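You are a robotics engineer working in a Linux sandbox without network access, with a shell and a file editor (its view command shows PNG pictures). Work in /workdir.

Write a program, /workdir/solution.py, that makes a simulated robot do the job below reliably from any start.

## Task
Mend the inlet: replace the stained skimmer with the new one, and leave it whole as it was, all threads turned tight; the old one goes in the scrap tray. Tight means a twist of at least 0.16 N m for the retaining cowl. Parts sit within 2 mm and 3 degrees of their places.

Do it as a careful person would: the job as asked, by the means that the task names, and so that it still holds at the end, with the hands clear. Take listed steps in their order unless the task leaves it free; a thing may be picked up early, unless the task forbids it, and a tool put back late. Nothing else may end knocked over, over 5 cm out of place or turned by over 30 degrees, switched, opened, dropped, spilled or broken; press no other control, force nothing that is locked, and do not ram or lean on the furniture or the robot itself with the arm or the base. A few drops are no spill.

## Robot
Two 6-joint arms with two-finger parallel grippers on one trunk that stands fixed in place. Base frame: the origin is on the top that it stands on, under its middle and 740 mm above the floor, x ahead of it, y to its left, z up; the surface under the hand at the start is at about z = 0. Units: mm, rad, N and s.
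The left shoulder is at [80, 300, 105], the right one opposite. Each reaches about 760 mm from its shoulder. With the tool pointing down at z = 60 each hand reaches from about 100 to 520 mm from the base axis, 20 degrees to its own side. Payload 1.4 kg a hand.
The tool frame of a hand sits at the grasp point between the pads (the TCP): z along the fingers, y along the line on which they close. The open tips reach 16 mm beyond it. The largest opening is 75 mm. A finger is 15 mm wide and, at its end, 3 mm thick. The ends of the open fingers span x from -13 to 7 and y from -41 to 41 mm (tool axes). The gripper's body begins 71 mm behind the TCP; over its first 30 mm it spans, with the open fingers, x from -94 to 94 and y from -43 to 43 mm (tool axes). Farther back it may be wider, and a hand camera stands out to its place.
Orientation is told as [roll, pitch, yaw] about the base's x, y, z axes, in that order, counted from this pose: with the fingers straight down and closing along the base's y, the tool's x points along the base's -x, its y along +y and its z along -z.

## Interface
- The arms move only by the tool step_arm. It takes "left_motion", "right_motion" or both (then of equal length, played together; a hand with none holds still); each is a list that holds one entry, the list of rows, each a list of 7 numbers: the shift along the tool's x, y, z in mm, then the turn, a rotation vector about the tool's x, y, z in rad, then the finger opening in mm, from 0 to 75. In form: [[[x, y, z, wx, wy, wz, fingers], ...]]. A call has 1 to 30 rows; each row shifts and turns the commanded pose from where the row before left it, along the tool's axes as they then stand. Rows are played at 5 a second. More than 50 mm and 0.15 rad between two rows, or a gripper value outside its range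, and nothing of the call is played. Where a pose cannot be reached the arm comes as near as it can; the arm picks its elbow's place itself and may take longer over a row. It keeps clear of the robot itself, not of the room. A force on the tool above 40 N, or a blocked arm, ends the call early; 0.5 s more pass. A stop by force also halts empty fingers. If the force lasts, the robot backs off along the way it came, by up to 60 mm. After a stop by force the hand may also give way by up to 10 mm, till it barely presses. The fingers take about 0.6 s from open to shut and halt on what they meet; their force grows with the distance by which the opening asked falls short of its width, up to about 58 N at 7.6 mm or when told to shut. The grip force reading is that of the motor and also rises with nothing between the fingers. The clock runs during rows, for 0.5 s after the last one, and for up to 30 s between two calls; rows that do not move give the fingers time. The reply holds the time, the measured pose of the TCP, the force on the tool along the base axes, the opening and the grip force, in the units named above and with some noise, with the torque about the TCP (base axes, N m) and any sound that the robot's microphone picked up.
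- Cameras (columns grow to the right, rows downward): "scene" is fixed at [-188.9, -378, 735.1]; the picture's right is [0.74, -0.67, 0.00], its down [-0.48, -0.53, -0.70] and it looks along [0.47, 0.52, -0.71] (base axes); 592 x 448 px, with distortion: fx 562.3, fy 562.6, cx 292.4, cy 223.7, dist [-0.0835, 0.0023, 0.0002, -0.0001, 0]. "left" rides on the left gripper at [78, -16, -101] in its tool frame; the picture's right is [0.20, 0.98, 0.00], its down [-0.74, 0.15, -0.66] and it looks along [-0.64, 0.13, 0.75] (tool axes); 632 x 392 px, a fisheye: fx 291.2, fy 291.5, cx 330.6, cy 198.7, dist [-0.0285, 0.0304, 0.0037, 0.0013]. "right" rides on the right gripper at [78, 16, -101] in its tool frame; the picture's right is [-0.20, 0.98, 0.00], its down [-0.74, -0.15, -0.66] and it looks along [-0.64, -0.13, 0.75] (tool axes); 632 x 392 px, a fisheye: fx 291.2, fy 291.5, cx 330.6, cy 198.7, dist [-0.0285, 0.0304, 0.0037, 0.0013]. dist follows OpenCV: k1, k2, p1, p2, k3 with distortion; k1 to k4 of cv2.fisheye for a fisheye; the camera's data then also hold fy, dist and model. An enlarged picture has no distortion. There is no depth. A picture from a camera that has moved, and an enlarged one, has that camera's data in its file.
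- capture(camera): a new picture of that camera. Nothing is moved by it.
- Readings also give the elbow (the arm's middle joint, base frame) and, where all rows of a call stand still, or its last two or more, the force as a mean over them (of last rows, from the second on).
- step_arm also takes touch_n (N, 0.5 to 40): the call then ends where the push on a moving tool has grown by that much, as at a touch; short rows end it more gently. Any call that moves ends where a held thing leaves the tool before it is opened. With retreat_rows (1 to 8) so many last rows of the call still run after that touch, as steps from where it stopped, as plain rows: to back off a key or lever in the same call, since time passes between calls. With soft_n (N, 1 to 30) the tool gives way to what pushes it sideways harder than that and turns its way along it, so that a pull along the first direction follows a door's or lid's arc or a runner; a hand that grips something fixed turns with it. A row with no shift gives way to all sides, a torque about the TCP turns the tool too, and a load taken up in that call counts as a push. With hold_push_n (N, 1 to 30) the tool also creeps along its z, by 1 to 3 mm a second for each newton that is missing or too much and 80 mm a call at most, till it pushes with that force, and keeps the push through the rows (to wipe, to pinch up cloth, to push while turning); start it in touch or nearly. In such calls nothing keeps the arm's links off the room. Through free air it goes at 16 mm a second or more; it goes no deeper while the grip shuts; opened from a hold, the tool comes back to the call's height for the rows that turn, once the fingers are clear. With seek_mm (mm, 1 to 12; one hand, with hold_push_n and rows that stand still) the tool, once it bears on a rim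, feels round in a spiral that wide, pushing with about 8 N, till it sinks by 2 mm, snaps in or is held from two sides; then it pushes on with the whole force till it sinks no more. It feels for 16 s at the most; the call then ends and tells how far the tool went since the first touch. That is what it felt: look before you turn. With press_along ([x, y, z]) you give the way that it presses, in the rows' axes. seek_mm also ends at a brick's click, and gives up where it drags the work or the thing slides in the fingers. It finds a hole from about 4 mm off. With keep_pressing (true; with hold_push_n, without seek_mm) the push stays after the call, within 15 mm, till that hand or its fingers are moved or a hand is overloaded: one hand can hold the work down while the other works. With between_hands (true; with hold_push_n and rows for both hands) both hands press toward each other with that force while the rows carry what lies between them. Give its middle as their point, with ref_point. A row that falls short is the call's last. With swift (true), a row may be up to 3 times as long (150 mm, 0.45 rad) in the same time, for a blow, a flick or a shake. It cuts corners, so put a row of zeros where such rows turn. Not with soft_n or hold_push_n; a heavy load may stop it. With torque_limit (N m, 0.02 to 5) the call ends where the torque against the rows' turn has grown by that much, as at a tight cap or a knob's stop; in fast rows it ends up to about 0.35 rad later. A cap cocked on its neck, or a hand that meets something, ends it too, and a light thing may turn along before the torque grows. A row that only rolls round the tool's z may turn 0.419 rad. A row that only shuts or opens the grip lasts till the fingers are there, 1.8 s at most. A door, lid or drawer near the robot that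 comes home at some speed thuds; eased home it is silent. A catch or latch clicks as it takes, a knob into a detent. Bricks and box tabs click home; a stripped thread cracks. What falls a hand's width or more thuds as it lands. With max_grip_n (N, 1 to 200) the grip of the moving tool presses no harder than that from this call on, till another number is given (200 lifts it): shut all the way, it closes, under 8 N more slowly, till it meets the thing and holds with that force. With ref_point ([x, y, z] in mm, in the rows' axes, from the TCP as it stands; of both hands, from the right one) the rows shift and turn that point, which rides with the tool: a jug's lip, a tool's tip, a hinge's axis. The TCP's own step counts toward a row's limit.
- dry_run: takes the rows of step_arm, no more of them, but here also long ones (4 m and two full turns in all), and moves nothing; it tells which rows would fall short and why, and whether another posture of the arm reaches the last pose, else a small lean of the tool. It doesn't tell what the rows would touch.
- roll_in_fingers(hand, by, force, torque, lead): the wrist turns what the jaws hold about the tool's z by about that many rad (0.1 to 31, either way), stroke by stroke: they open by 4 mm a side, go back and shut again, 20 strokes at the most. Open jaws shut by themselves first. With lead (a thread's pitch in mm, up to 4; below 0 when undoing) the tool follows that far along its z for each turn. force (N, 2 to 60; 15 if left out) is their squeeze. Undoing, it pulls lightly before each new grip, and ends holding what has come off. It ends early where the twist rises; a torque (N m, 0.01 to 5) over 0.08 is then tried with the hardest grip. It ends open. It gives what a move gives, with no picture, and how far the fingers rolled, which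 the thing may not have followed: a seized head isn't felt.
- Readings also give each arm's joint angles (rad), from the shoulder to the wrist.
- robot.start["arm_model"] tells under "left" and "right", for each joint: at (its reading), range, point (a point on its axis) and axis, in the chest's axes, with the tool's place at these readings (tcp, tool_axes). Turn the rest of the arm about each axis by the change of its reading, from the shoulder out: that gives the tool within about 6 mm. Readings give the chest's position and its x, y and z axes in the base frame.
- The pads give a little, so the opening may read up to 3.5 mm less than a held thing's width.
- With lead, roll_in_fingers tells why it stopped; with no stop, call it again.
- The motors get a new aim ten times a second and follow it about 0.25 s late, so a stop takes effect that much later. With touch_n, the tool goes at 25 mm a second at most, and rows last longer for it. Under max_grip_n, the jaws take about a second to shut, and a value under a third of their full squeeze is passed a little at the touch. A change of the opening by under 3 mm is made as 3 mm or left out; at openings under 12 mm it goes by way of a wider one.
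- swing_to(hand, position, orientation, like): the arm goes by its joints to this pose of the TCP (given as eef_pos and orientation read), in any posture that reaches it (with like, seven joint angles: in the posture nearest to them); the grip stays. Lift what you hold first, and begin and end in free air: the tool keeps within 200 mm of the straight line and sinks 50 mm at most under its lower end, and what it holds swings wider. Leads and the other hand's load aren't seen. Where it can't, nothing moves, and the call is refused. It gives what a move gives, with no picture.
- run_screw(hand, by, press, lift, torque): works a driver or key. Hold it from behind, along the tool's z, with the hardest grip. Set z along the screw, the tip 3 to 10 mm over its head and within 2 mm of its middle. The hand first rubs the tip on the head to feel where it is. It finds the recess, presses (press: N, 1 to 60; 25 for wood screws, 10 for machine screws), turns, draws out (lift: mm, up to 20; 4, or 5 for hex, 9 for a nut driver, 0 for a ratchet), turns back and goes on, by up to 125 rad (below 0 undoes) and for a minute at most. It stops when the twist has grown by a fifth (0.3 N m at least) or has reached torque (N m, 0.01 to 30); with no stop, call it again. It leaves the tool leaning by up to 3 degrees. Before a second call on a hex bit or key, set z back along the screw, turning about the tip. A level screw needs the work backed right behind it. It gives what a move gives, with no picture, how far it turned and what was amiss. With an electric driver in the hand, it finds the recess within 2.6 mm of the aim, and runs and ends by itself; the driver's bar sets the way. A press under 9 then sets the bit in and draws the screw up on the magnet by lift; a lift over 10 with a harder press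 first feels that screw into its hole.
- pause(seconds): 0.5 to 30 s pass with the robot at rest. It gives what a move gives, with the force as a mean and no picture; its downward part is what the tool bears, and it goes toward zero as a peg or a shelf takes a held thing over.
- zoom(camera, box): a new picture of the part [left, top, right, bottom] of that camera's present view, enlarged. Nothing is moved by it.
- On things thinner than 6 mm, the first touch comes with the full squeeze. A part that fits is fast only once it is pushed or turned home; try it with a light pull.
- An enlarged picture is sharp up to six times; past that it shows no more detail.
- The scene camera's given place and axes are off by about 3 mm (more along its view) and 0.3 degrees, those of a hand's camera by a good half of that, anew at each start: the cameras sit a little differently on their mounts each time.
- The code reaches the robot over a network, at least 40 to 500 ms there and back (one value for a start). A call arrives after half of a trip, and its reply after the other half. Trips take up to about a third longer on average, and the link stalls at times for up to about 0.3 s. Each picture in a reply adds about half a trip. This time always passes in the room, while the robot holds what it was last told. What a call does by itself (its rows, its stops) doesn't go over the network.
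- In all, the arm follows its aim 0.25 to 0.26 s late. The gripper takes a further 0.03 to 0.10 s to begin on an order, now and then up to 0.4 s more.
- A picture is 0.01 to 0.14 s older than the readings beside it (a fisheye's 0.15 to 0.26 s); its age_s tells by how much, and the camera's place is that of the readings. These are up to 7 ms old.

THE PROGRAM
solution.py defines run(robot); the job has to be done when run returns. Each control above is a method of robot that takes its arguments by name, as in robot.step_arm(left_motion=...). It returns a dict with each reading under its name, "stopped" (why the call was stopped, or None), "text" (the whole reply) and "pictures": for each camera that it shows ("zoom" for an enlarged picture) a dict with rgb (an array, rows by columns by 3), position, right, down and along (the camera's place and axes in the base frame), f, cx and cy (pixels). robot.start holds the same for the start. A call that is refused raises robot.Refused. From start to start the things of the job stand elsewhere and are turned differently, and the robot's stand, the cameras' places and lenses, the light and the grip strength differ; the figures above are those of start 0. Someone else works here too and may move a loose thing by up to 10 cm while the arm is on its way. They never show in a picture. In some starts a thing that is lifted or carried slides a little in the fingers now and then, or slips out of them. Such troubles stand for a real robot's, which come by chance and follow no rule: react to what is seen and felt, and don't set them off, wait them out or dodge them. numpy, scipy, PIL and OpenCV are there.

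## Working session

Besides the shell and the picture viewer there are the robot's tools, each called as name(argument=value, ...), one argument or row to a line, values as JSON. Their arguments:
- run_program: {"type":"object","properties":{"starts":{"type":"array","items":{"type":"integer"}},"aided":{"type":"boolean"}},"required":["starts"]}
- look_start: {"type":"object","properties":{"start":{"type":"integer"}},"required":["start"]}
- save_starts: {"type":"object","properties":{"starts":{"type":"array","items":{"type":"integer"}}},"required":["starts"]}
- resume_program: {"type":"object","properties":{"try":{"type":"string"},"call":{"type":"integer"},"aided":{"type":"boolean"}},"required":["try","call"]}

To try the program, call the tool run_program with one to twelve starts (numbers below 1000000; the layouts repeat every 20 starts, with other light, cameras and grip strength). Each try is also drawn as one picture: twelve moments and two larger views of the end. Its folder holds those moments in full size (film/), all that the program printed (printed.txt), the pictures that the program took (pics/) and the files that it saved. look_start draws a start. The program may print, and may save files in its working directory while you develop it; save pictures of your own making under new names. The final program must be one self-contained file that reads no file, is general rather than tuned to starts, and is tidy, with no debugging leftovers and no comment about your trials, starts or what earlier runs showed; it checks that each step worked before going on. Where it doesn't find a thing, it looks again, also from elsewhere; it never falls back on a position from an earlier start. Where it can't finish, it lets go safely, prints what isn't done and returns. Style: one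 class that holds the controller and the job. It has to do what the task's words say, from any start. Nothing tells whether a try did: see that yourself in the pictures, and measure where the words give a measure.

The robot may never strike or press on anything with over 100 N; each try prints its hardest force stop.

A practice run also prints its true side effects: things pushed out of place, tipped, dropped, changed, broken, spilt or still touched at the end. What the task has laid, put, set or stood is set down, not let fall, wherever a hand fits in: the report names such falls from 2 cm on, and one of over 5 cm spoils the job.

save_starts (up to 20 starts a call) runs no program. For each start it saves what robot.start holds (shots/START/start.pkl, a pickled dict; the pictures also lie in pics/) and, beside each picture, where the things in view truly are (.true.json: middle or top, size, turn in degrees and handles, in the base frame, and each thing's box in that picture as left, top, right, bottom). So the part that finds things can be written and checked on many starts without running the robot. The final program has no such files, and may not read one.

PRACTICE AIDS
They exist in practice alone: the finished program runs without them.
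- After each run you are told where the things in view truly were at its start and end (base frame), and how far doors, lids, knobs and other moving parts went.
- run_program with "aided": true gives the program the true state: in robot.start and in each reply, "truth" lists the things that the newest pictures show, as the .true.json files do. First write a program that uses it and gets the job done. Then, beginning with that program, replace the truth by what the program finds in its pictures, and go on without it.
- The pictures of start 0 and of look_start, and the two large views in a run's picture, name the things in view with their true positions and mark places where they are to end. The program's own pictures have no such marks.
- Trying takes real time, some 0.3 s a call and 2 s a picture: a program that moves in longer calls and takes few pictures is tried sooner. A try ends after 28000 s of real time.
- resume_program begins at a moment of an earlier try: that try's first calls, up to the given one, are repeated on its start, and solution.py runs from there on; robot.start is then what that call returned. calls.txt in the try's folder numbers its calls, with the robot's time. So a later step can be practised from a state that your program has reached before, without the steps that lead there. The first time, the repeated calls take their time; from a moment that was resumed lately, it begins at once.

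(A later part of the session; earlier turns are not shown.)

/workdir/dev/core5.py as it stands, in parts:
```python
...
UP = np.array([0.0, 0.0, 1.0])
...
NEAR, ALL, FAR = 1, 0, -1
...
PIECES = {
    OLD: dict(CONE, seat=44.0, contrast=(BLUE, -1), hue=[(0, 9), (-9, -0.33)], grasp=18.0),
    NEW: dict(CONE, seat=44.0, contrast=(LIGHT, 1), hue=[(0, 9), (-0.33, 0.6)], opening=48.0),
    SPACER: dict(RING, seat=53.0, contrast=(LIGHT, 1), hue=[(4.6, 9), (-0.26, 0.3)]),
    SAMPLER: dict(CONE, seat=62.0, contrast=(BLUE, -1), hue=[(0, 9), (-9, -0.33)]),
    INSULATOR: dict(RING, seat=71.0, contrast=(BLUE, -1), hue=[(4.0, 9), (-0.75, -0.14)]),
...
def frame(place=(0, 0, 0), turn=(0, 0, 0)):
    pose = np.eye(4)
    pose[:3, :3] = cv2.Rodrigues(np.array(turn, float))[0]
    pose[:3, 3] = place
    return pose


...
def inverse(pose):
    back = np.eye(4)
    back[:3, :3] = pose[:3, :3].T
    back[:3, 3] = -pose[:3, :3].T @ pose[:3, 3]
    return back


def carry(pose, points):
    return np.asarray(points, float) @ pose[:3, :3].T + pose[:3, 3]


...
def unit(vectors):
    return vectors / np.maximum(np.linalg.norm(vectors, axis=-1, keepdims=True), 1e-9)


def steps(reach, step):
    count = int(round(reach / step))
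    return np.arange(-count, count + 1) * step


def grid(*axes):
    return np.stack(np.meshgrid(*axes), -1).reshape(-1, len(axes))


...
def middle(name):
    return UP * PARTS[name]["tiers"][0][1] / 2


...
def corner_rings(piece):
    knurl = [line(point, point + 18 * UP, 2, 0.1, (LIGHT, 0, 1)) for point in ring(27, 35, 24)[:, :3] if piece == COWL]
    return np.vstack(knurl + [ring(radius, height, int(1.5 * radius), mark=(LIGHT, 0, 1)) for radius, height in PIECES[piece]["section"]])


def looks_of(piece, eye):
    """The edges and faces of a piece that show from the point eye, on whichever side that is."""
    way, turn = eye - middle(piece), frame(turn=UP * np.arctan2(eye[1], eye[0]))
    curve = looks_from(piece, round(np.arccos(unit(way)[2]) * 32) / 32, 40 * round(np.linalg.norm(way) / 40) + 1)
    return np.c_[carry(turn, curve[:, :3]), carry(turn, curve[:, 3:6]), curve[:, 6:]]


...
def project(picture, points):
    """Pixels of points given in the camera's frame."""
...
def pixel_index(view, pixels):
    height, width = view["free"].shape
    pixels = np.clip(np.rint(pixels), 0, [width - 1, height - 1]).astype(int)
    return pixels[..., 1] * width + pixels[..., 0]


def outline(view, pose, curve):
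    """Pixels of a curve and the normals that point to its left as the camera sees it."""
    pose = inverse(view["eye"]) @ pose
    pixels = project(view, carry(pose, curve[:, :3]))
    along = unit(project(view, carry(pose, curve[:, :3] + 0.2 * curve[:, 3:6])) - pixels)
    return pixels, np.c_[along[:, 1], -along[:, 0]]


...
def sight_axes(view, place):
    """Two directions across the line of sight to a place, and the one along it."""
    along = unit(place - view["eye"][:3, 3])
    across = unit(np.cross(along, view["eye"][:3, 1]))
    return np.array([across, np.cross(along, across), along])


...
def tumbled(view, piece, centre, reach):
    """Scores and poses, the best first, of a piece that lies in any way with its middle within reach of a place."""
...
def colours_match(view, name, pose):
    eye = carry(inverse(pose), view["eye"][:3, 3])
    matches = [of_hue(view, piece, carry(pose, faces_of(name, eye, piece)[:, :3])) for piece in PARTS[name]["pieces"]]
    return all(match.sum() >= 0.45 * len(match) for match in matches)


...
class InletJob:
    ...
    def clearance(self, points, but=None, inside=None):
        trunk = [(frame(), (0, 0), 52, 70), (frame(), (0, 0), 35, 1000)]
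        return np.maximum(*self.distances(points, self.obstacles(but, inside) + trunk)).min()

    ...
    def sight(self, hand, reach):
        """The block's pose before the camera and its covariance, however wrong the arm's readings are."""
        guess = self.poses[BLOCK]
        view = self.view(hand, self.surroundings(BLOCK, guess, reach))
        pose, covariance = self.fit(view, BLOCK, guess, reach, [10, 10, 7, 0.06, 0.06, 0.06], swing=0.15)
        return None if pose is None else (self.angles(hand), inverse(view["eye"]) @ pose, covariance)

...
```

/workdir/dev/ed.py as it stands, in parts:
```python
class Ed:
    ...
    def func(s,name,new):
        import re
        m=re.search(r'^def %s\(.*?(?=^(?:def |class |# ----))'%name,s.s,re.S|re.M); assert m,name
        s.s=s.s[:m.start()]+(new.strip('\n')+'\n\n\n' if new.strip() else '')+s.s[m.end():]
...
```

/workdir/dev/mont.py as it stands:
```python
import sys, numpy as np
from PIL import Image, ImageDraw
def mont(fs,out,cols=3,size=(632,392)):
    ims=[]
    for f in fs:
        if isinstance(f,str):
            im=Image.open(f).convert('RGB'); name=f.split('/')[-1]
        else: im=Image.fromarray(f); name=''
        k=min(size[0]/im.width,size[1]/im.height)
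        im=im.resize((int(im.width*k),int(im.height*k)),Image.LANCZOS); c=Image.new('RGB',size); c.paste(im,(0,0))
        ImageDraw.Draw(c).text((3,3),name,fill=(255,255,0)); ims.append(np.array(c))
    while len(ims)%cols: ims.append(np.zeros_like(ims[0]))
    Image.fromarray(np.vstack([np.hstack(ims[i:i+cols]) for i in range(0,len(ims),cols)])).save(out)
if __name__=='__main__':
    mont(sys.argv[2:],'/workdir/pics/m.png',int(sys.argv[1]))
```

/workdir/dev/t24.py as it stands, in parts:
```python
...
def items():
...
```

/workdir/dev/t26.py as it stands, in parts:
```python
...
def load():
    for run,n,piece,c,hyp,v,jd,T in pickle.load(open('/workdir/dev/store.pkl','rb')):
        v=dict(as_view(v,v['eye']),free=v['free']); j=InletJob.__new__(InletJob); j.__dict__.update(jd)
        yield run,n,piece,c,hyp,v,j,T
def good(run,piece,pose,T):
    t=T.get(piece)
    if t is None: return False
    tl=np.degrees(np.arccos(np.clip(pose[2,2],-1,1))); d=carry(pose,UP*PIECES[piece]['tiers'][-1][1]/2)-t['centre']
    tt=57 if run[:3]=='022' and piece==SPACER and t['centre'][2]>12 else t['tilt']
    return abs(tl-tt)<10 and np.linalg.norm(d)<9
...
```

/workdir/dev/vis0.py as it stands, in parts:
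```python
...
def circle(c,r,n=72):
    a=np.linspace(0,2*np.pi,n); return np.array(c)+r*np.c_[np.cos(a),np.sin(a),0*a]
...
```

```bash
cd /workdir/dev; cat t26.py; echo ------; cat t22.py; echo ------; cat devtail.py; echo ------; cat e9.py; echo -----; cat e_drop.py; echo -----; cat ed.py; echo ----; cat bench.py; echo ----; cat build.py
```

```text
from bench import *
def load():
    for run,n,piece,c,hyp,v,jd,T in pickle.load(open('/workdir/dev/store.pkl','rb')):
        v=dict(as_view(v,v['eye']),free=v['free']); j=InletJob.__new__(InletJob); j.__dict__.update(jd)
        yield run,n,piece,c,hyp,v,j,T
def good(run,piece,pose,T):
    t=T.get(piece)
    if t is None: return False
    tl=np.degrees(np.arccos(np.clip(pose[2,2],-1,1))); d=carry(pose,UP*PIECES[piece]['tiers'][-1][1]/2)-t['centre']
    tt=57 if run[:3]=='022' and piece==SPACER and t['centre'][2]>12 else t['tilt']
    return abs(tl-tt)<10 and np.linalg.norm(d)<9
def parts(v,piece,pose):
    cur=looks_of(piece,carry(inverse(pose),v['eye'][:3,3])); px,nr=outline(v,pose,cur)
    blur=max(.8,.27*pixels_per_mm(v,pose)); dn,rt=np.gradient(blurred(v,blur),axis=(1,2))*(v['free']*blur/.07)
    i=pixel_index(v,px)+cur[:,6].astype(int)*v['free'].size; s=rt.ravel()[i]*nr[:,0]+dn.ravel()[i]*nr[:,1]; s=np.tanh(np.where(cur[:,7]==0,abs(s),s*cur[:,7]))
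    e=cur[:,8]>0; a=np.arctan2(nr[:,1],nr[:,0])
    w=[np.cos(a[e]-b)**6 for b in np.arange(8)*np.pi/8]; byd=min((s[e]@x)/x.sum() for x in w)
    eye=carry(inverse(pose),v['eye'][:3,3]); rim=e&~passes_through(piece,cur[:,:3],eye,-1)&(np.hypot(cur[:,0],cur[:,1])>.6*PIECES[piece]['tiers'][0][0])
    c=px[e].mean(0); b=np.arctan2(*(px-c).T[::-1]); sec=sorted((s[e]@x)/(x.sum()+1e-6) for x in [np.maximum(0,np.cos(b[e]-k*np.pi/3))**6 for k in range(6)])
    return byd,sec[0],sec[1],s[~e].mean()
if __name__=='__main__':
  for run,n,piece,c,hyp,v,j,T in load():
    rows=[(good(run,piece,p,T),s,np.degrees(np.arccos(p[2,2])),*parts(v,piece,p),j.clearance(carry(p,corner_rings(piece)[:,:3]),piece),colours_match(v,piece,p)) for s,p in hyp[:6]]
    g=[r for r in rows if r[0]]; b=[r for r in rows if not r[0] and r[-1]]
    f=lambda r:'%.2f t%3.0f dir %.2f sec %.2f %.2f face %.2f clr %3.0f col %d'%r[1:]
    b.sort(key=lambda r:-r[1]-r[3])
    if g or (b and b[0][1]>.33): print(run[:3],n,piece[:4],'G',f(g[0]) if g else ' '*57,'| B',f(b[0]) if b else '')
------
from t14 import items,TN,M,dots,mont,sys,np,pickle,time,cv2
from core5 import *
from t19 import ren
def blobs(j,view,piece,centre,reach=200.):
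    layer,sign=PIECES[piece]["contrast"]
    span=steps(reach,4.); places=grid(span,span,[0])+[*centre[:2],0]
    places[:,2]=middle(piece)[2]+4+BLOCK_TOP*(np.abs(carry(inverse(j.poses[BLOCK]),places)[:,:2]).max(1)<50)
    index=pixel_index(view,project(view,carry(inverse(view["eye"]),places))).reshape(len(span),-1)
    seen=(view["free"].ravel()[index]*(places[:,0]<j.poses[BLOCK][0,3]+75).reshape(index.shape)).astype(np.float32); plan=view["layers"][layer].ravel()[index]
    size=PARTS[piece]["tiers"][0][0]/8
    near,wide=(cv2.GaussianBlur(plan*seen,(0,0),s)/(cv2.GaussianBlur(seen,(0,0),s)+1e-6) for s in (size,2.5*size))
    score=(sign*(near-wide)*seen).ravel(); out=[]
    for _ in range(6):
        p=places[score.argmax()]; out.append((score.max(),p)); score[np.linalg.norm(places[:,:2]-p[:2],axis=1)<35]=-9
    return out
if __name__=='__main__':
  ims=[]
  for run in sys.argv[1:]:
    L=list(items(run)); fin=L[-1][-1]
    for n,kind,cam,j,v,z,truth in L:
        if kind=='capture':
            ren(j); im=v['rgb'].copy()
            for tn,name in TN.items():
                if tn in fin and name not in (NEW,OLD,COWL):
                    t=fin[tn]; c=np.array(t['centre'])+[-2,4,0]; px=project(v,carry(inverse(v['eye']),c))
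                    vis=v['free'].ravel()[pixel_index(v,px)]
                    b=blobs(j,v,name,np.array([200,30,0])); r=[i for i,(s,p) in enumerate(b) if np.linalg.norm(p[:2]-c[:2])<18]
                    sc=j.scan(v,name,np.array([200,30,0]),170.); r2=[i for i,p in enumerate(sc) if np.linalg.norm(p[:2,3]-c[:2])<18]
                    print(run[:3],n,name,'tilt',t['tilt'],'vis',vis,'blob rank',r,[(round(float(b[i][0]),2),(b[i][1]-c).round()) for i in r],'top %.2f'%b[0][0],'scan rank',r2,len(sc))
                    cv2.putText(im,name[:3],tuple(int(x) for x in px+[15,0]),0,.5,(255,255,0),1)
            f='/tmp/o_%s_%d.jpg'%(run[:3],n); cv2.imwrite(f,im[...,::-1]); ims.append(f)
  mont.mont(ims,'/workdir/pics/m.png',3,(632,392))
------

import pickle,time,traceback
T0=time.time()
np.set_printoptions(precision=2,suppress=True,linewidth=200)
_spot=spot; _sweep=sweep; LAST={}
def spot(*a,**k):
    r=_spot(*a,**k); LAST['spot']=r; return r
def sweep(*a,**k):
    r=_sweep(*a,**k); LAST['sweep']=r; return r
TRUE={SPACER:'white spacer ring',INSULATOR:'beige insulator ring'}
def short(n): return 'stack of ' if n==UPPER else ('+'.join(p[:2] for p in n.split(' + ')).ljust(9) if '+' in n else n[:9].ljust(9))
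def brief(piece,pose): return '%s %s t%.0f az%.0f'%(piece[:4],carry(pose,middle(piece)).round().tolist(),np.degrees(np.arccos(np.clip(pose[2,2],-1,1))),np.degrees(np.arctan2(pose[1,2],pose[0,2])))
_polish=polish; _tri=triangulate
def polish(v,p,pose,reach):
    r=_polish(v,p,pose,reach); LAST['polish']=r; return r
def triangulate(piece,x):
    r=_tri(piece,x); LAST['dev'].say('  tri',brief(piece,x[0][1]),'| %.2f'%LAST['polish'][0],brief(piece,x[1][1]),'->',None if r is None else brief(piece,r)); return r
class Dev(InletJob):
    def truth(s):
        for t in s.state.get('truth',[]):
            if 'centre' in t and any(w in t['name'] for w in('ring','cone','skimmer','cowl')): s.say('   TRUE',t['name'],t['centre'],'tilt',t['tilt'])
    def gather_clues(s,hand,piece):
        r=super().gather_clues(hand,piece); s.say('  clues',piece,['%.2f '%c[0]+brief(piece,c[2]) for c in sorted(r,key=lambda c:-c[0])[:4]]); return r
    def suspects(s,view,piece):
        r=list(super().suspects(view,piece)); s.say('  suspects',piece,[p.round().tolist() for p in r]); return r
    def confirm(s,hand,clues):
        a=set(s.astray); super().confirm(hand,clues)
        for p in a-set(s.astray): s.say('  FOUND',brief(p,s.poses[p])); s.truth()
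    def take_up(s,name,hand,tool):
        s.say('> take_up',name,hand,tool[:3,3].round(),'yaw %.0f slant %.0f'%(np.degrees(heading(tool)),np.degrees(np.arcsin(tool[2,0])))); super().take_up(name,hand,tool)

    def __init__(s,robot):
        LAST['dev']=s; s.log=[]; s.out=open('dev.txt','w'); s.snaps={}; s.depth=0
        if 'SNAP' in globals():
            import base64,zlib
            s.__dict__.update(pickle.loads(zlib.decompress(base64.b64decode(SNAP)))); s.robot=robot
            for p in s.lens.values(): p['rgb']=np.zeros(p['rgb'],np.uint8)
            s.base=s.__dict__.get('total',0); s.__dict__.setdefault('astray',{})
            for d in (s.poses,s.built,s.held):
                for k in list(d): d[UPPER if k.startswith('stack of') else k]=d.pop(k)
        else:
            s.base=0
            super().__init__(robot)
    def snap(s):
        d={k:v for k,v in s.__dict__.items() if k not in('robot','log','out','snaps','base','depth')}
        d['state']={k:v for k,v in s.state.items() if k!='pictures'}
        d['lens']={c:{**p,'rgb':p['rgb'].shape} for c,p in s.lens.items()}
        d['total']=s.n()
        s.snaps[d['total']]=pickle.dumps(d)
    def n(s): return s.base+len(s.log)
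    def say(s,*a): print('#%d t%.0f'%(s.n(),s.state['clock']),*a,file=s.out,flush=True)
    def call(s,name,**k):
        s.snap(); r=super().call(name,**k)
        s.log.append((name,k,{**r,'pictures':{c:{**p,'rgb':cv2.imencode('.jpg',p['rgb'],[cv2.IMWRITE_JPEG_QUALITY,95,cv2.IMWRITE_JPEG_SAMPLING_FACTOR,cv2.IMWRITE_JPEG_SAMPLING_FACTOR_444])[1]} for c,p in r.get('pictures',{}).items()}}))
        if name not in('capture','zoom'):
            h='left' if 'left_motion' in k else 'right'
            extra=[l[:110] for l in r['text'].split('\n') if not l.startswith(('left_','right_','chest','clock','left joints','right joints')) and 'by as much as was asked' not in l]
            s.show(h,'  . %d rows %s'%(len(k[h+'_motion'][0]),' '.join('%s=%.3g'%(a[:8],b) for a,b in k.items() if 'motion' not in a and 'along' not in a)))
            if extra: s.say('  NOTE',extra)
        return r
    def show(s,h,tag=''):
        T=s.tool(h); L=s.state; e=np.degrees(Rotation.from_matrix(T[:3,:3]@DOWN).as_euler('xyz'))
        s.say(tag,h[0],T[:3,3].round(1),e.round(1),'F',L[h+'_force'],L[h+'_torque'][2],'w',L[h+'_width'],L[h+'_grip_force'],'q%.2f'%L[h+'_joint angles'][4])
    def fit(s,view,name,guess,*a,**k):
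        r=super().fit(view,name,guess,*a,**k); pose,oe,cov=LAST['spot']
        t=[t for t in s.state.get('truth',[]) if t['name']==TRUE.get(name.split(' + ')[0],name.split(' + ')[0]) and 'centre' in t]
        s.say('  fit',short(name),'ok' if r[0] is not None else 'FAIL','%.2f/%d'%(oe.mean(),oe.sum()),pose[:3,3].round(1),'d',(pose[:3,3]-guess[:3,3]).round(1),'tilt %.1f yaw %.1f'%(np.degrees(tilt(pose)),np.degrees(heading(pose))),
              *(['true',t[0]['centre'][:2],t[0]['foot_top_z'][0],t[0]['tilt'],t[0]['yaw']] if t else []))
        im=view['rgb'].copy()
        for u in outline(view,pose,s.model(view,name)(pose))[0]:
            if np.abs(u).max()<3000: cv2.circle(im,(int(round(u[0])),int(round(u[1]))),1,(0,255,0) if r[0] is not None else (255,0,0),-1)
        cv2.imwrite('s%04d.jpg'%s.n(),im[...,::-1],[cv2.IMWRITE_JPEG_QUALITY,80])
        return r
    def scan(s,view,name,*a):
        r=super().scan(view,name,*a); s.say('  scan',short(name),'%.2f'%LAST['sweep'][0][0],[p[:3,3].round().tolist() for p in r]); return r
    def learn(s,h,x):
        r=super().learn(h,x); s.say('  learn %.1f'%r,np.degrees(s.errors[h][:9]).round(1),s.errors[h][15:].round(),s.poses[BLOCK][:2,3]); return r
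    def save(s):
        s.snap(); pickle.dump((s.robot.start,s.log),open('log.pkl','wb')); pickle.dump(s.snaps,open('snaps.pkl','wb')); s.say('real %.0f cpu %.0f'%(time.time()-T0,time.process_time()))
def _mind(s,h):
    try: InletJob.mind_load(s,h)
    except RuntimeError as e: s.say('!! SLIP',repr(e)); raise
Dev.mind_load=_mind
def _wrap(n):
    def f(s,*a,**k):
        s.say('>',n,*[x if isinstance(x,str) else np.round(x,2) for x in a if isinstance(x,(str,float)) or getattr(x,'shape',0)==(3,)])
        try: r=getattr(InletJob,n)(s,*a,**k)
        except Exception as e: s.say('!!',n,repr(e)); raise
        if r is not None and not isinstance(r,np.ndarray) or n=='free_place': s.say('<',n,r)
        return r
    setattr(Dev,n,f)
for _n in WRAP if 'WRAP' in globals() else 'find_inlet calibrate straddle raise_off set_down free_place seat fit_part scrap_skimmer cowl_rise unscrew_cowl screw_cowl tighten_cowl turn_cowl let_go survey find_spare spacer_held recover seek unload lose check_inlet hover remove_stack'.split(): _wrap(_n)
def run(robot):
    d=Dev(robot)
    try: exp(d)
    finally: d.save()
------
def finish(d,steps):
    try:
        d.insist(d.recover)
        for st in steps: d.insist(st)
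    except RuntimeError as e: print('Stopped',e)
    d.let_go()
def exp(d): finish(d,[lambda:d.build(NEW,*STACK),d.close_inlet])
-----
NAMES=['white spacer ring','sampling cone','beige insulator ring','gas cone','retaining cowl','new skimmer','stained skimmer']
def shots(d,hand,centre,names):
    d.opening[hand]=75.
    d.move(hand,upright([*d.tool(hand)[:2,3],135],d.yaw(hand,d.tool(hand))))
    seen={}
    for x,y,yaw in ((0,0,0.),(0,60,-1.2),(0,-50,0.8),(30,0,-2.4)):
        place=np.array([max(165,centre[0]+x),centre[1]+y,125.])
        d.travel(hand,upright(place,yaw*SIDE[hand]))
        d.view(hand)
        for t in d.state.get('truth',[]):
            if 'centre' in t: seen[t['name']]=t
        for n,t in list(seen.items()):
            if any(w in n for w in names):
                d.view(hand,np.array(t['centre'])+ring(45,0,12)[:,:3]); d.say('zoom on',n)
    for n,t in seen.items():
        if any(w in n for w in names): print(n,t['centre'],'tilt',t['tilt'],'yaw',t['yaw'])
def drop(d,name,off,z,names):
    hand=d.held[name][0]; b=d.poses[BLOCK][:3,3]; p=d.where(name)[:3,3]; u=unit((p-b)*[1,1,0])
    foot=b*[1,1,0]+u*off+UP*z
    d.travel(hand,d.holding(name,foot,d.yaw(hand,d.tool(hand))))
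    del d.held[name]; d.grip(hand,75.)
    shots(d,hand,foot,names)
def drop_on_way(d,hand,name,off,names,look=True):
    """carry a part toward the inlet on the usual path and let go where it is off mm from the axis"""
    b=d.poses[BLOCK][:3,3]
    top=max([48]+[l+PARTS[p]['tiers'][-1][1] for p,l in d.built.items()])
    start=d.tool(hand); goal=d.holding(name,b+UP*(top+7),d.yaw(hand,start))
    poses=[start]+d.between(hand,start,goal,10.)
    h=np.array([d.safe_height(hand,p,7.) for p in poses]); h[[0,-1]]=np.maximum(h[[0,-1]],[start[2,3],goal[2,3]])
    h=np.minimum(np.maximum.accumulate(h),np.maximum.accumulate(h[::-1])[::-1]); o=np.arange(len(poses)); h=(h-8*np.abs(o-o[:,None])).max(1)
    poses=[moved(p,UP*(z-p[2,3])) for p,z in zip(poses,h)]
    d.move(hand,poses[0],6.,2.)
    poses=[p for p in poses if np.linalg.norm(p[:2,3]-b[:2])>off-5]
    d.play(hand,d.rows_through(hand,poses[1:])+d.still(hand,1))
    foot=d.where(name)[:3,3]; print('drop',name,'at',foot.round(),'off',np.linalg.norm(foot[:2]-b[:2]).round())
    del d.held[name]; d.grip(hand,75.)
    if look: shots(d,hand,foot,names)
-----
class Ed:
    def __init__(s,f='/workdir/dev/core5.py'): s.f=f; s.s=open(f).read()
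    def __call__(s,a,b):
        assert s.s.count(a)==1,(s.s.count(a),a); s.s=s.s.replace(a,b)
    def method(s,name,new):
        import re
        m=re.search(r'^    (@staticmethod\n    )?def %s\(.*?(?=^    (?:def |@|# ----)|^def |\Z)'%name,s.s,re.S|re.M); assert m,name
        s.s=s.s[:m.start()]+(new.strip('\n')+'\n\n' if new.strip() else '')+s.s[m.end():]
    def func(s,name,new):
        import re
        m=re.search(r'^def %s\(.*?(?=^(?:def |class |# ----))'%name,s.s,re.S|re.M); assert m,name
        s.s=s.s[:m.start()]+(new.strip('\n')+'\n\n\n' if new.strip() else '')+s.s[m.end():]
    def __enter__(s): return s
    def __exit__(s,t,*a):
        if t is None: compile(s.s,s.f,'exec'); open(s.f,'w').write(s.s)
----
# collects views with the truth that held at the time
import sys,pickle,zlib; from off import *; import core5 as M; from core5 import *
from t19 import ren
TN={'white spacer ring':SPACER,'sampling cone':SAMPLER,'beige insulator ring':INSULATOR,'gas cone':GAS,'retaining cowl':COWL,'new skimmer':NEW,'stained skimmer':OLD}
def views(run,kinds=('zoom','capture'),only=None):
    st,log=pickle.load(open(f'/workdir/runs/{run}/log.pkl','rb')); snaps=pickle.load(open(f'/workdir/runs/{run}/snaps.pkl','rb')); base=min(snaps); truth={}
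    for i,(kind,k,r) in enumerate(log):
        n=base+i+1
        for t in r.get('truth',[]):
            if t['name'] in TN and 'centre' in t: truth[TN[t['name']]]=t
        if kind in kinds and k['camera']!='scene' and (only is None or only(n)):
            p=list(r['pictures'].values())[0]; p={**p,'rgb':cv2.imdecode(p['rgb'],1)}; cam=k['camera']
            j=restore(M,run,base+i,snaps); ren(j); j.__dict__.setdefault('astray',{})
            j.call=lambda name,p=p,cam=cam,**k:{'pictures':{'zoom':p,cam:p}}
            off=j.poses[BLOCK][:3,3]*[1,1,0]-[*np.round((j.poses[BLOCK][:2,3]+10)/50)*50-10,0]
            yield n,kind,cam,j,j.view(cam),{k:dict(t,centre=np.array(t['centre'])+off) for k,t in truth.items()}
----
import sys,pickle,zlib,base64
# build.py core exp [run call]
s=open(sys.argv[1]).read().split('\n\ndef run(')[0]+open('devtail.py').read()+open(sys.argv[2]).read()
if len(sys.argv)>3:
    sn=pickle.load(open(f'../runs/{sys.argv[3]}/snaps.pkl','rb'))[int(sys.argv[4])]
    s+='\nSNAP=%r\n'%base64.b64encode(zlib.compress(sn))
open('../solution.py','w').write(s)
```

```bash
cd /workdir; ls runs; df -h /workdir | tail -1; free -m; cat dev/t25.py; cat dev/t24.py
```

```text
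002_start17
003_start0
004_start0
004_start4
005_start0
007_start0
008_start0
009_start0
010_start0
011_start0
012_start0
013_start0
014_start0
015_start0
016_start0
016_start17
017_start0
018_start0
018_start1
018_start12
018_start13
018_start18
018_start2
018_start5
018_start6
019_start22
019_start23
019_start24
019_start27
019_start28
019_start29
019_start30
019_start31
019_start32
019_start34
019_start35
019_start36
020_start22
020_start31
020_start34
020_start40
020_start41
020_start42
020_start45
020_start46
020_start53
020_start57
020_start58
020_start59
021_start40
022_start40
023_start46
/dev/vda        252G  6.7G   75G   9% /
               total        used        free      shared  buff/cache   available
Mem:            3984         345        3051          13         835        3639
Swap:              0           0           0
from bench import *
res=pickle.load(open('/tmp/hyp.pkl','rb')); store=[]
for run in sorted({r[0] for r in res}):
    D={r[1]:r for r in res if r[0]==run}
    for n,kind,cam,j,v,T in views(run,only=lambda n:n in D):
        del j.call; store.append((run,n,D[n][2],D[n][3],D[n][4],{k:x for k,x in v.items() if k!='layers'},j.__dict__,T))
pickle.dump(store,open('/workdir/dev/store.pkl','wb'))
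# hypotheses on true and false zooms -> /tmp/hyp.pkl
from bench import *
import re,time
from multiprocessing import Pool
def items():
    out=[]
    for run in ('021_start40','022_start40'):
        zo={int(l.split()[0][1:]):TN[l.split('zoom on ')[1].strip()] for l in open(f'/workdir/runs/{run}/dev.txt') if 'zoom on' in l}
        for n,kind,cam,j,v,T in views(run,only=lambda n:n in zo):
            c=T[zo[n]]['centre']
            if v['free'].ravel()[pixel_index(v,project(v,carry(inverse(v['eye']),c)))]: out.append((run,n,zo[n],c+[2,-2,2]))
    run='023_start46'
    for l in open(f'/workdir/runs/{run}/dev.txt'):
        m=re.match(r'#(\d+) t\d+ +suspects (.*?) (\[.*)',l)
        if m and int(m[1])<480:
            for i,p in enumerate(eval(m[3])):
                if not(m[2]==GAS and i>1): out.append((run,int(m[1])+1+i,m[2],np.array(p)))
    return out
def job(a):
    run,L=a; res=[]; D={n:(p,c) for _,n,p,c in L}
    for n,kind,cam,j,v,T in views(run,only=lambda n:n in D):
        piece,c=D[n]; t0=time.time(); res.append((run,n,piece,c,tumbled(v,piece,c,12.),time.time()-t0))
    return res
if __name__=='__main__':
    I=items(); jobs=[(r,[i for i in I if i[0]==r][k::2]) for r in sorted({i[0] for i in I}) for k in (0,1)]
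    res=sum(Pool(2).map(job,jobs,1),[]); pickle.dump(res,open('/tmp/hyp.pkl','wb')); print(len(res),np.mean([r[-1] for r in res]))
```

```bash
cd /workdir/dev; export OMP_NUM_THREADS=1; cat > /tmp/shrink.py <<'E'
import pickle,sys,numpy as np
sys.path.insert(0,'/workdir/dev')
S=pickle.load(open('/workdir/dev/store.pkl','rb')); out=[]
for run,n,piece,c,hyp,v,jd,T in S:
    jd=dict(jd); jd['state']={k:x for k,x in jd['state'].items() if k not in('pictures','truth','text')}; jd['lens']={}; jd.pop('robot',None)
    out.append((run,n,piece,c,hyp,{k:x for k,x in v.items()},jd,T))
print({k:getattr(x,'shape',x) for k,x in out[0][5].items()}, out[0][6].keys())
print(sorted({o[5]['rgb'].shape for o in out}))
pickle.dump(out,open('/workdir/dev/store.pkl','wb'))
E
python3 /tmp/shrink.py; ls -la store.pkl; time python3 t26.py
```

```text
{'position': (3,), 'right': (3,), 'down': (3,), 'along': (3,), 'f': 1183.7, 'cx': 239.4, 'cy': 972.5, 'age_s': 0.2, 'rgb': (632, 632, 3), 'eye': (4, 4), 'free': (632, 632)} dict_keys(['state', 'lens', 'chest', 'arm', 'mount', 'errors', 'opening', 'touch', 'wrist_reserve', 'poses', 'built', 'held', 'hand_at', 'unscrewed', 'total', 'astray'])
[(632, 632, 3)]
-rw-r--r-- 1 agent agent 174472879 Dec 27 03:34 store.pkl
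021 220 spac G                                                           | B 0.48 t 36 dir 0.33 sec 0.17 0.28 face 0.06 clr   7 col 1
021 222 insu G 0.61 t  0 dir 0.59 sec 0.64 0.65 face 0.12 clr  22 col 1 | B 0.31 t178 dir 0.51 sec 0.49 0.49 face 0.25 clr  21 col 1
021 223 gas  G 0.46 t128 dir 0.62 sec 0.52 0.67 face 0.23 clr -10 col 1 | B 0.42 t141 dir 0.58 sec 0.53 0.53 face 0.21 clr -11 col 1
021 226 spac G 0.55 t142 dir 0.66 sec 0.60 0.61 face 0.13 clr   6 col 1 | B 0.47 t 44 dir 0.50 sec 0.42 0.44 face 0.08 clr   6 col 1
021 227 samp G 0.25 t140 dir 0.32 sec 0.15 0.21 face 0.14 clr   8 col 0 | B 
021 228 insu G 0.67 t  0 dir 0.75 sec 0.63 0.76 face 0.13 clr  22 col 1 | B 0.33 t180 dir 0.55 sec 0.54 0.56 face 0.29 clr  22 col 1
021 229 gas  G 0.52 t128 dir 0.58 sec 0.63 0.70 face 0.24 clr -10 col 1 | B 0.40 t 52 dir 0.26 sec 0.09 0.30 face 0.17 clr -13 col 1
021 232 spac G                                                           | B 0.33 t 66 dir 0.39 sec 0.20 0.30 face 0.12 clr   7 col 1
021 235 gas  G 0.36 t127 dir 0.40 sec 0.00 0.19 face 0.15 clr -10 col 1 | B 0.25 t 46 dir 0.32 sec 0.00 0.05 face 0.12 clr  -8 col 1
022 216 samp G 0.32 t140 dir 0.30 sec 0.16 0.22 face 0.17 clr  18 col 1 | B 0.31 t156 dir 0.36 sec 0.08 0.10 face 0.16 clr  18 col 1
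022 222 samp G 0.50 t148 dir 0.78 sec 0.69 0.82 face 0.33 clr  20 col 1 | B 0.31 t 37 dir 0.57 sec 0.40 0.58 face 0.32 clr  18 col 1
022 223 insu G 0.65 t179 dir 0.76 sec 0.72 0.77 face 0.14 clr  42 col 1 | B 0.38 t  1 dir 0.54 sec 0.53 0.57 face 0.19 clr  41 col 1
022 224 gas  G 0.28 t129 dir 0.25 sec 0.25 0.41 face 0.17 clr -16 col 1 | B 0.37 t 65 dir 0.29 sec 0.23 0.51 face 0.17 clr  -8 col 1
022 227 spac G                                                           | B 0.37 t123 dir 0.45 sec 0.36 0.42 face 0.15 clr  -1 col 1
022 228 samp G 0.63 t148 dir 0.81 sec 0.78 0.84 face 0.24 clr  18 col 1 | B 0.35 t 35 dir 0.60 sec 0.57 0.61 face 0.34 clr  19 col 1
022 229 insu G 0.66 t179 dir 0.76 sec 0.76 0.77 face 0.15 clr  44 col 1 | B 0.34 t  1 dir 0.50 sec 0.46 0.52 face 0.21 clr  44 col 1
022 230 gas  G 0.34 t126 dir 0.41 sec 0.10 0.19 face 0.11 clr  -7 col 1 | B 0.22 t 90 dir 0.22 sec 0.08 0.19 face 0.15 clr  -3 col 1
022 233 spac G 0.38 t 62 dir 0.42 sec 0.30 0.48 face 0.08 clr  -0 col 1 | B 0.36 t119 dir 0.33 sec 0.11 0.31 face 0.05 clr  -0 col 1
022 234 samp G 0.24 t140 dir 0.33 sec 0.00 0.01 face 0.18 clr  16 col 1 | B 0.27 t 41 dir 0.27 sec 0.00 0.03 face 0.11 clr  17 col 1
022 255 reta G 0.50 t 91 dir 0.55 sec 0.21 0.57 face 0.13 clr  30 col 1 | B 0.36 t103 dir 0.32 sec 0.21 0.34 face 0.12 clr  25 col 1
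022 258 reta G 0.50 t 93 dir 0.49 sec 0.13 0.49 face 0.06 clr  33 col 1 | B 0.40 t101 dir 0.36 sec 0.16 0.39 face 0.07 clr  28 col 1
022 261 reta G 0.63 t 90 dir 0.71 sec 0.70 0.77 face 0.18 clr  31 col 1 | B 0.47 t 78 dir 0.46 sec 0.16 0.47 face 0.12 clr  32 col 1
023 269 spac G                                                           | B 0.44 t109 dir 0.34 sec 0.03 0.09 face 0.03 clr  -5 col 1
023 273 samp G                                                           | B 0.45 t  3 dir 0.41 sec 0.26 0.27 face 0.12 clr -11 col 1
023 278 insu G                                                           | B 0.38 t 56 dir 0.32 sec 0.10 0.21 face 0.10 clr  -7 col 1
023 284 gas  G 0.59 t  3 dir 0.77 sec 0.69 0.75 face 0.22 clr  52 col 1 | B 0.32 t166 dir 0.51 sec 0.48 0.57 face 0.30 clr  52 col 1
023 335 spac G                                                           | B 0.38 t 91 dir 0.10 sec 0.02 0.22 face 0.04 clr  -2 col 1
023 337 spac G                                                           | B 0.44 t 88 dir 0.34 sec 0.03 0.03 face 0.02 clr -13 col 1
023 338 spac G                                                           | B 0.41 t  2 dir 0.47 sec 0.41 0.46 face 0.17 clr  -9 col 1
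023 358 spac G                                                           | B 0.38 t 61 dir 0.40 sec 0.16 0.19 face 0.09 clr   0 col 1
023 361 spac G                                                           | B 0.34 t111 dir 0.45 sec 0.13 0.33 face 0.14 clr -15 col 1
023 362 spac G                                                           | B 0.33 t 52 dir 0.49 sec 0.28 0.44 face 0.19 clr -13 col 1
023 382 spac G                                                           | B 0.44 t 98 dir 0.36 sec 0.04 0.13 face 0.03 clr -11 col 1
023 383 spac G                                                           | B 0.42 t115 dir 0.39 sec 0.02 0.16 face 0.03 clr  -9 col 1
023 405 spac G                                                           | B 0.33 t123 dir 0.35 sec 0.04 0.19 face 0.04 clr  -5 col 1
023 406 spac G                                                           | B 0.33 t118 dir 0.33 sec 0.02 0.15 face 0.02 clr  -5 col 1
023 407 spac G                                                           | B 0.42 t126 dir 0.52 sec 0.41 0.42 face 0.15 clr -15 col 1
023 408 spac G                                                           | B 0.40 t 24 dir 0.51 sec 0.33 0.37 face 0.16 clr -14 col 1
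023 430 spac G                                                           | B 0.34 t 89 dir 0.31 sec 0.15 0.22 face 0.10 clr  -9 col 1
023 431 spac G                                                           | B 0.35 t 44 dir 0.13 sec 0.29 0.34 face 0.10 clr -40 col 1
023 455 spac G                                                           | B 0.46 t 59 dir 0.39 sec 0.07 0.11 face 0.04 clr  -9 col 1
023 457 spac G                                                           | B 0.35 t115 dir 0.35 sec 0.02 0.11 face 0.04 clr -11 col 1
023 459 spac G                                                           | B 0.38 t115 dir 0.03 sec 0.01 0.03 face 0.06 clr -23 col 1
023 460 spac G                                                           | B 0.38 t132 dir 0.42 sec 0.18 0.32 face 0.12 clr -16 col 1
real	0m19.601s
user	0m19.217s
sys	0m0.356s
```

```bash
cd /workdir/dev; export OMP_NUM_THREADS=1; cp core5.py core5_b.py; cat > /tmp/p.py <<'E'
import sys; sys.path.insert(0,'/workdir/dev')
from ed import Ed
with Ed() as rep:
    rep.func('sweep_turned','''
def aimed_at(view, centre, reach, grain):
    """A view turned toward a place, with two pixels to a grain. Its layers are the steps of light and blue in 16 directions."""
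    eye, span = view["eye"].copy(), steps(reach, grain / 2)
    eye[:3, :3], distance = sight_axes(view, centre).T, np.linalg.norm(centre - eye[:3, 3])
    pixels = project(view, carry(inverse(view["eye"]) @ eye, grid(span, span, [distance]))).reshape(len(span), -1, 2).astype(np.float32)
    free = cv2.erode(cv2.remap(view["free"], pixels, None, cv2.INTER_NEAREST), np.ones((5, 5), np.uint8))
    layers = [cv2.GaussianBlur(cv2.remap(layer, pixels, None, cv2.INTER_LINEAR), (0, 0), 1.2) for layer in view["layers"][:2]]
    down, right = np.gradient(np.array(layers), axis=(1, 2)) * (free * np.float32(17))
    angles = np.arange(16, dtype=np.float32)[:, None, None, None] * np.pi / 8
    return dict(eye=eye, f=2 * distance / grain, cx=len(span) // 2, cy=len(span) // 2, free=free,
                layers=np.tanh(right * np.cos(angles) + down * np.sin(angles)))


def sweep_turned(view, piece, pose, turns, reach, depths, grain):
    """Scores and poses, the best first, of a piece that is turned about its middle and shifted across and along the line of sight.

    Edges have to show on nearly all sides of it, and none on its faces.
    """
    centre = frame(middle(piece))
    view = aimed_at(view, carry(pose, middle(piece)), 1.7 * PIECES[piece]["tiers"][0][0] + reach, grain)
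    eye, rated = view["eye"], []
    shifts = grid(*[steps(2 * reach / grain, 1 + (reach > 2)).astype(int)] * 2)
    nearer = 1 - np.array(depths)[:, None, None] / (view["f"] * grain / 2)
    for turn in turns:
        turned = pose @ centre @ frame(turn=turn) @ inverse(centre)
        curve = looks_of(piece, carry(inverse(turned), eye[:3, 3]))
        pixels, normals = outline(view, turned, curve)
        direction = (np.rint(np.arctan2(normals[:, 1], normals[:, 0]) * 8 / np.pi) + 8 * (curve[:, 7] < 0)) % 16
        index = pixel_index(view, view["cx"] + (pixels - view["cx"]) * nearer) + (2 * direction + curve[:, 6]).astype(int) * view["free"].size
        values = view["layers"].take(index.T[:, :, None] + shifts @ [1, len(view["free"])], mode="clip").reshape(len(curve), -1)
        np.abs(values, out=values, where=curve[:, 7:8] == 0)
        edge = curve[:, 8] > 0
        sectors = np.maximum(0, SECTORS @ unit(pixels - pixels[edge].mean(0)).T) ** 6 * edge
        weights = np.vstack([edge, ~edge, sectors]).astype(np.float32)
        means = weights / (weights.sum(1, keepdims=True) + 1e-6) @ values
        score = (means[0] + np.sort(means[2:], axis=0)[1]) / 2 - means[1]
        depth, shift = divmod(score.argmax(), len(shifts))
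        swung = eye @ frame(turn=np.cross(UP, [*shifts[shift], 0]) / view["f"]) @ frame(UP * depths[depth]) @ inverse(eye)
        rated.append((score.max(), swung @ turned))
    return sorted(rated, key=lambda item: -item[0])
''')
    rep.func('polish','''
def polish(view, piece, pose, reach):
    """The score and pose of a piece that lies about like this, within reach."""
    for swing, span, depth, grain in ((0.14, reach, 9, 0.9), (0.05, 0.9, 6, 0.45), (0.025, 0.45, 3, 0.45)):
        turns = grid(steps(swing, min(swing, 0.07)), steps(swing, min(swing, 0.07)), [0])
        score, pose = sweep_turned(view, piece, pose, turns, span, steps(depth, depth / 3), grain)[0]
    return score, pose
''')
    rep('''    for _, pose in sweep_turned(view, piece, frame(centre - middle(piece)), turns, grid(steps(reach, 1.2), steps(reach, 1.2), [0]), 1.1):
''','''    for _, pose in sweep_turned(view, piece, frame(centre - middle(piece)), turns, reach, [-12, 0, 12], 1.1):
''')
    rep('''LIGHT, BLUE, RED = range(3)
''','''SECTORS = np.array([[np.cos(angle), np.sin(angle)] for angle in np.arange(6) * np.pi / 3])
LIGHT, BLUE, RED = range(3)
''')
    rep('''RING_EDGES = [(18.8, 8.7, ALL, LIGHT, 0), (15.1, 9, NEAR, LIGHT, 0), (15.1, 11.6, NEAR, LIGHT, 0),
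              (13.85, 12.8, ALL, LIGHT, 0), (10.05, 12.9, ALL, LIGHT, 0)]
''','''COLLAR_EDGES = [(18.8, 8.7, ALL, LIGHT, 0), (15.1, 9, NEAR, LIGHT, 0), (15.1, 11.6, NEAR, LIGHT, 0), (13.85, 12.8, ALL, LIGHT, 0)]
RING_EDGES = [*COLLAR_EDGES, (10.9, 12.9, ALL, LIGHT, 0)]
CONE_EDGES = [*COLLAR_EDGES, (10.05, 12.9, ALL, LIGHT, 0), (0.8, 21.9, ALL, LIGHT, -1)]
''')
    rep('edges=[*RING_EDGES, (0.8, 21.9, ALL, LIGHT, -1)], tiers','edges=CONE_EDGES, tiers')
E
python3 /tmp/p.py; cat > t27.py <<'E'
from t26 import *
import time
from multiprocessing import Pool
L=list(load())
def job(i):
    run,n,piece,c,hyp,v,j,T=L[i]; t0=time.time(); h=tumbled(v,piece,c,12.); return h,time.time()-t0
if __name__=='__main__':
  R=Pool(2).map(job,range(len(L)),1); pickle.dump(R,open('/tmp/hyp2.pkl','wb')); print('time',np.mean([r[1] for r in R]))
  for (run,n,piece,c,_,v,j,T),(hyp,dt) in zip(L,R):
    rows=[(good(run,piece,p,T),s,np.degrees(np.arccos(p[2,2])),j.clearance(carry(p,corner_rings(piece)[:,:3]),piece),colours_match(v,piece,p)) for s,p in hyp]
    g=[r for r in rows if r[0]]; b=[r for r in rows if not r[0] and r[-1]]
    f=lambda r:'%.2f t%3.0f clr %3.0f col %d'%r[1:]
    if g or (b and b[0][1]>.28) or run[:3]!='023': print(run[:3],n,piece[:4],'G',f(g[0]) if g else ' '*23,'| B',f(b[0]) if b else '')
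E
time python3 t27.py
```

```text
time 1.5729676529213235
021 214 spac G 0.52 t146 clr   3 col 1 | B 0.46 t 35 clr   4 col 1
021 215 samp G                         | B 0.26 t 94 clr  18 col 1
021 220 spac G                         | B 0.38 t116 clr   8 col 1
021 221 samp G 0.17 t146 clr  12 col 0 | B 0.32 t119 clr  24 col 1
021 222 insu G 0.57 t  1 clr  22 col 1 | B 0.30 t177 clr  21 col 1
021 223 gas  G 0.26 t124 clr -13 col 1 | B 0.48 t136 clr -12 col 1
021 226 spac G 0.53 t145 clr   3 col 1 | B 0.43 t 43 clr   6 col 1
021 227 samp G 0.22 t152 clr   6 col 0 | B 0.12 t116 clr  14 col 1
021 228 insu G 0.64 t  1 clr  22 col 1 | B 0.22 t114 clr  19 col 1
021 229 gas  G                         | B 0.38 t121 clr -21 col 1
021 232 spac G                         | B 0.32 t113 clr   7 col 1
021 233 samp G                         | B 0.19 t124 clr  14 col 1
021 234 insu G                         | B 0.22 t 45 clr  23 col 1
021 235 gas  G                         | B 0.21 t 88 clr  -3 col 1
022 215 spac G                         | B 0.36 t 72 clr  -5 col 1
022 216 samp G                         | B 0.22 t 68 clr  13 col 1
022 221 spac G                         | B 0.30 t108 clr  -5 col 1
022 222 samp G 0.49 t148 clr  21 col 1 | B 0.32 t 40 clr  23 col 1
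022 223 insu G 0.62 t179 clr  43 col 1 | B 0.39 t  3 clr  41 col 1
022 224 gas  G                         | B 0.26 t 81 clr -18 col 1
022 227 spac G 0.48 t 55 clr  -1 col 1 | B 0.40 t 81 clr   2 col 1
022 228 samp G 0.63 t148 clr  18 col 1 | B 0.34 t 35 clr  18 col 1
022 229 insu G 0.62 t179 clr  44 col 1 | B 0.37 t124 clr  44 col 1
022 230 gas  G 0.22 t119 clr  -8 col 1 | B 0.22 t120 clr -17 col 1
022 233 spac G                         | B 0.31 t125 clr  -0 col 1
022 234 samp G                         | B 0.18 t 92 clr  24 col 1
022 255 reta G 0.54 t 89 clr  31 col 1 | B 0.35 t 74 clr  21 col 1
022 258 reta G 0.56 t 90 clr  32 col 1 | B 0.40 t100 clr  29 col 1
022 261 reta G 0.63 t 90 clr  31 col 1 | B 0.47 t 78 clr  32 col 1
023 268 spac G                         | B 0.31 t142 clr -21 col 1
023 283 gas  G                         | B 0.29 t 74 clr -21 col 1
023 284 gas  G 0.56 t  2 clr  52 col 1 | B 0.48 t177 clr  51 col 1
023 334 spac G                         | B 0.37 t128 clr -14 col 1
023 335 spac G                         | B 0.38 t 88 clr -13 col 1
023 336 spac G                         | B 0.32 t104 clr -20 col 1
023 337 spac G                         | B 0.30 t 88 clr   9 col 1
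023 338 spac G                         | B 0.39 t 44 clr  -3 col 1
023 360 spac G                         | B 0.32 t 87 clr  12 col 1
023 361 spac G                         | B 0.34 t161 clr -11 col 1
023 362 spac G                         | B 0.40 t133 clr  -8 col 1
023 382 spac G                         | B 0.33 t 82 clr -12 col 1
023 383 spac G                         | B 0.35 t 66 clr   3 col 1
023 384 spac G                         | B 0.29 t 62 clr  -7 col 1
023 386 spac G                         | B 0.31 t 71 clr -15 col 1
023 390 insu G                         | B 0.28 t103 clr  17 col 1
023 405 spac G                         | B 0.30 t126 clr  13 col 1
023 406 spac G                         | B 0.30 t126 clr   2 col 1
023 407 spac G                         | B 0.37 t 73 clr -13 col 1
023 408 spac G                         | B 0.37 t128 clr -13 col 1
023 433 spac G                         | B 0.46 t 41 clr -13 col 1
023 434 spac G                         | B 0.34 t 99 clr -18 col 1
023 435 spac G                         | B 0.29 t 59 clr  -4 col 1
023 455 spac G                         | B 0.30 t 66 clr -18 col 1
023 456 spac G                         | B 0.32 t132 clr  -6 col 1
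023 457 spac G                         | B 0.30 t 34 clr -22 col 1
023 458 spac G                         | B 0.31 t 89 clr  16 col 1
023 460 spac G                         | B 0.39 t132 clr  -6 col 1
023 463 insu G                         | B 0.37 t 31 clr  22 col 1
real	1m28.129s
user	2m48.696s
sys	0m2.446s
```

```bash
cd /workdir/dev; export OMP_NUM_THREADS=1; cat > t28.py <<'E'
from t26 import *
import mont
R=pickle.load(open('/tmp/hyp2.pkl','rb')); want=[tuple(a.split(':')) for a in sys.argv[1:]]; fs={}
for (run,n,piece,c,_,v,j,T),(hyp,dt) in zip(load(),R):
    if (run[1:3],str(n)) in want:
        im=v['rgb'].copy(); im[v['free']==0]//=2; s,p=hyp[0]; cur=looks_of(piece,carry(inverse(p),v['eye'][:3,3])); cur=cur[cur[:,8]>0]
        for u in outline(v,p,cur)[0]: cv2.circle(im,(int(u[0]),int(u[1])),2,(0,255,0),-1)
        u=project(v,carry(inverse(v['eye']),c)); cv2.drawMarker(im,(int(u[0]),int(u[1])),(255,0,0),0,20,2)
        cv2.putText(im,'%s %d %s %.2f t%.0f'%(run[:3],n,piece[:4],s,np.degrees(np.arccos(p[2,2]))),(5,30),0,1,(255,255,0),2)
        f='/tmp/o_%s_%d.jpg'%(run[:3],n); cv2.imwrite(f,im[...,::-1]); fs[run[1:3],str(n)]=f
mont.mont([fs[w] for w in want],'/workdir/pics/m.png',4,(400,400))
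E
python3 t28.py 21:220 21:232 21:223 21:229 22:215 22:221 22:233 22:224 23:433 23:362 23:463 23:284
```

```text
(no output)
```

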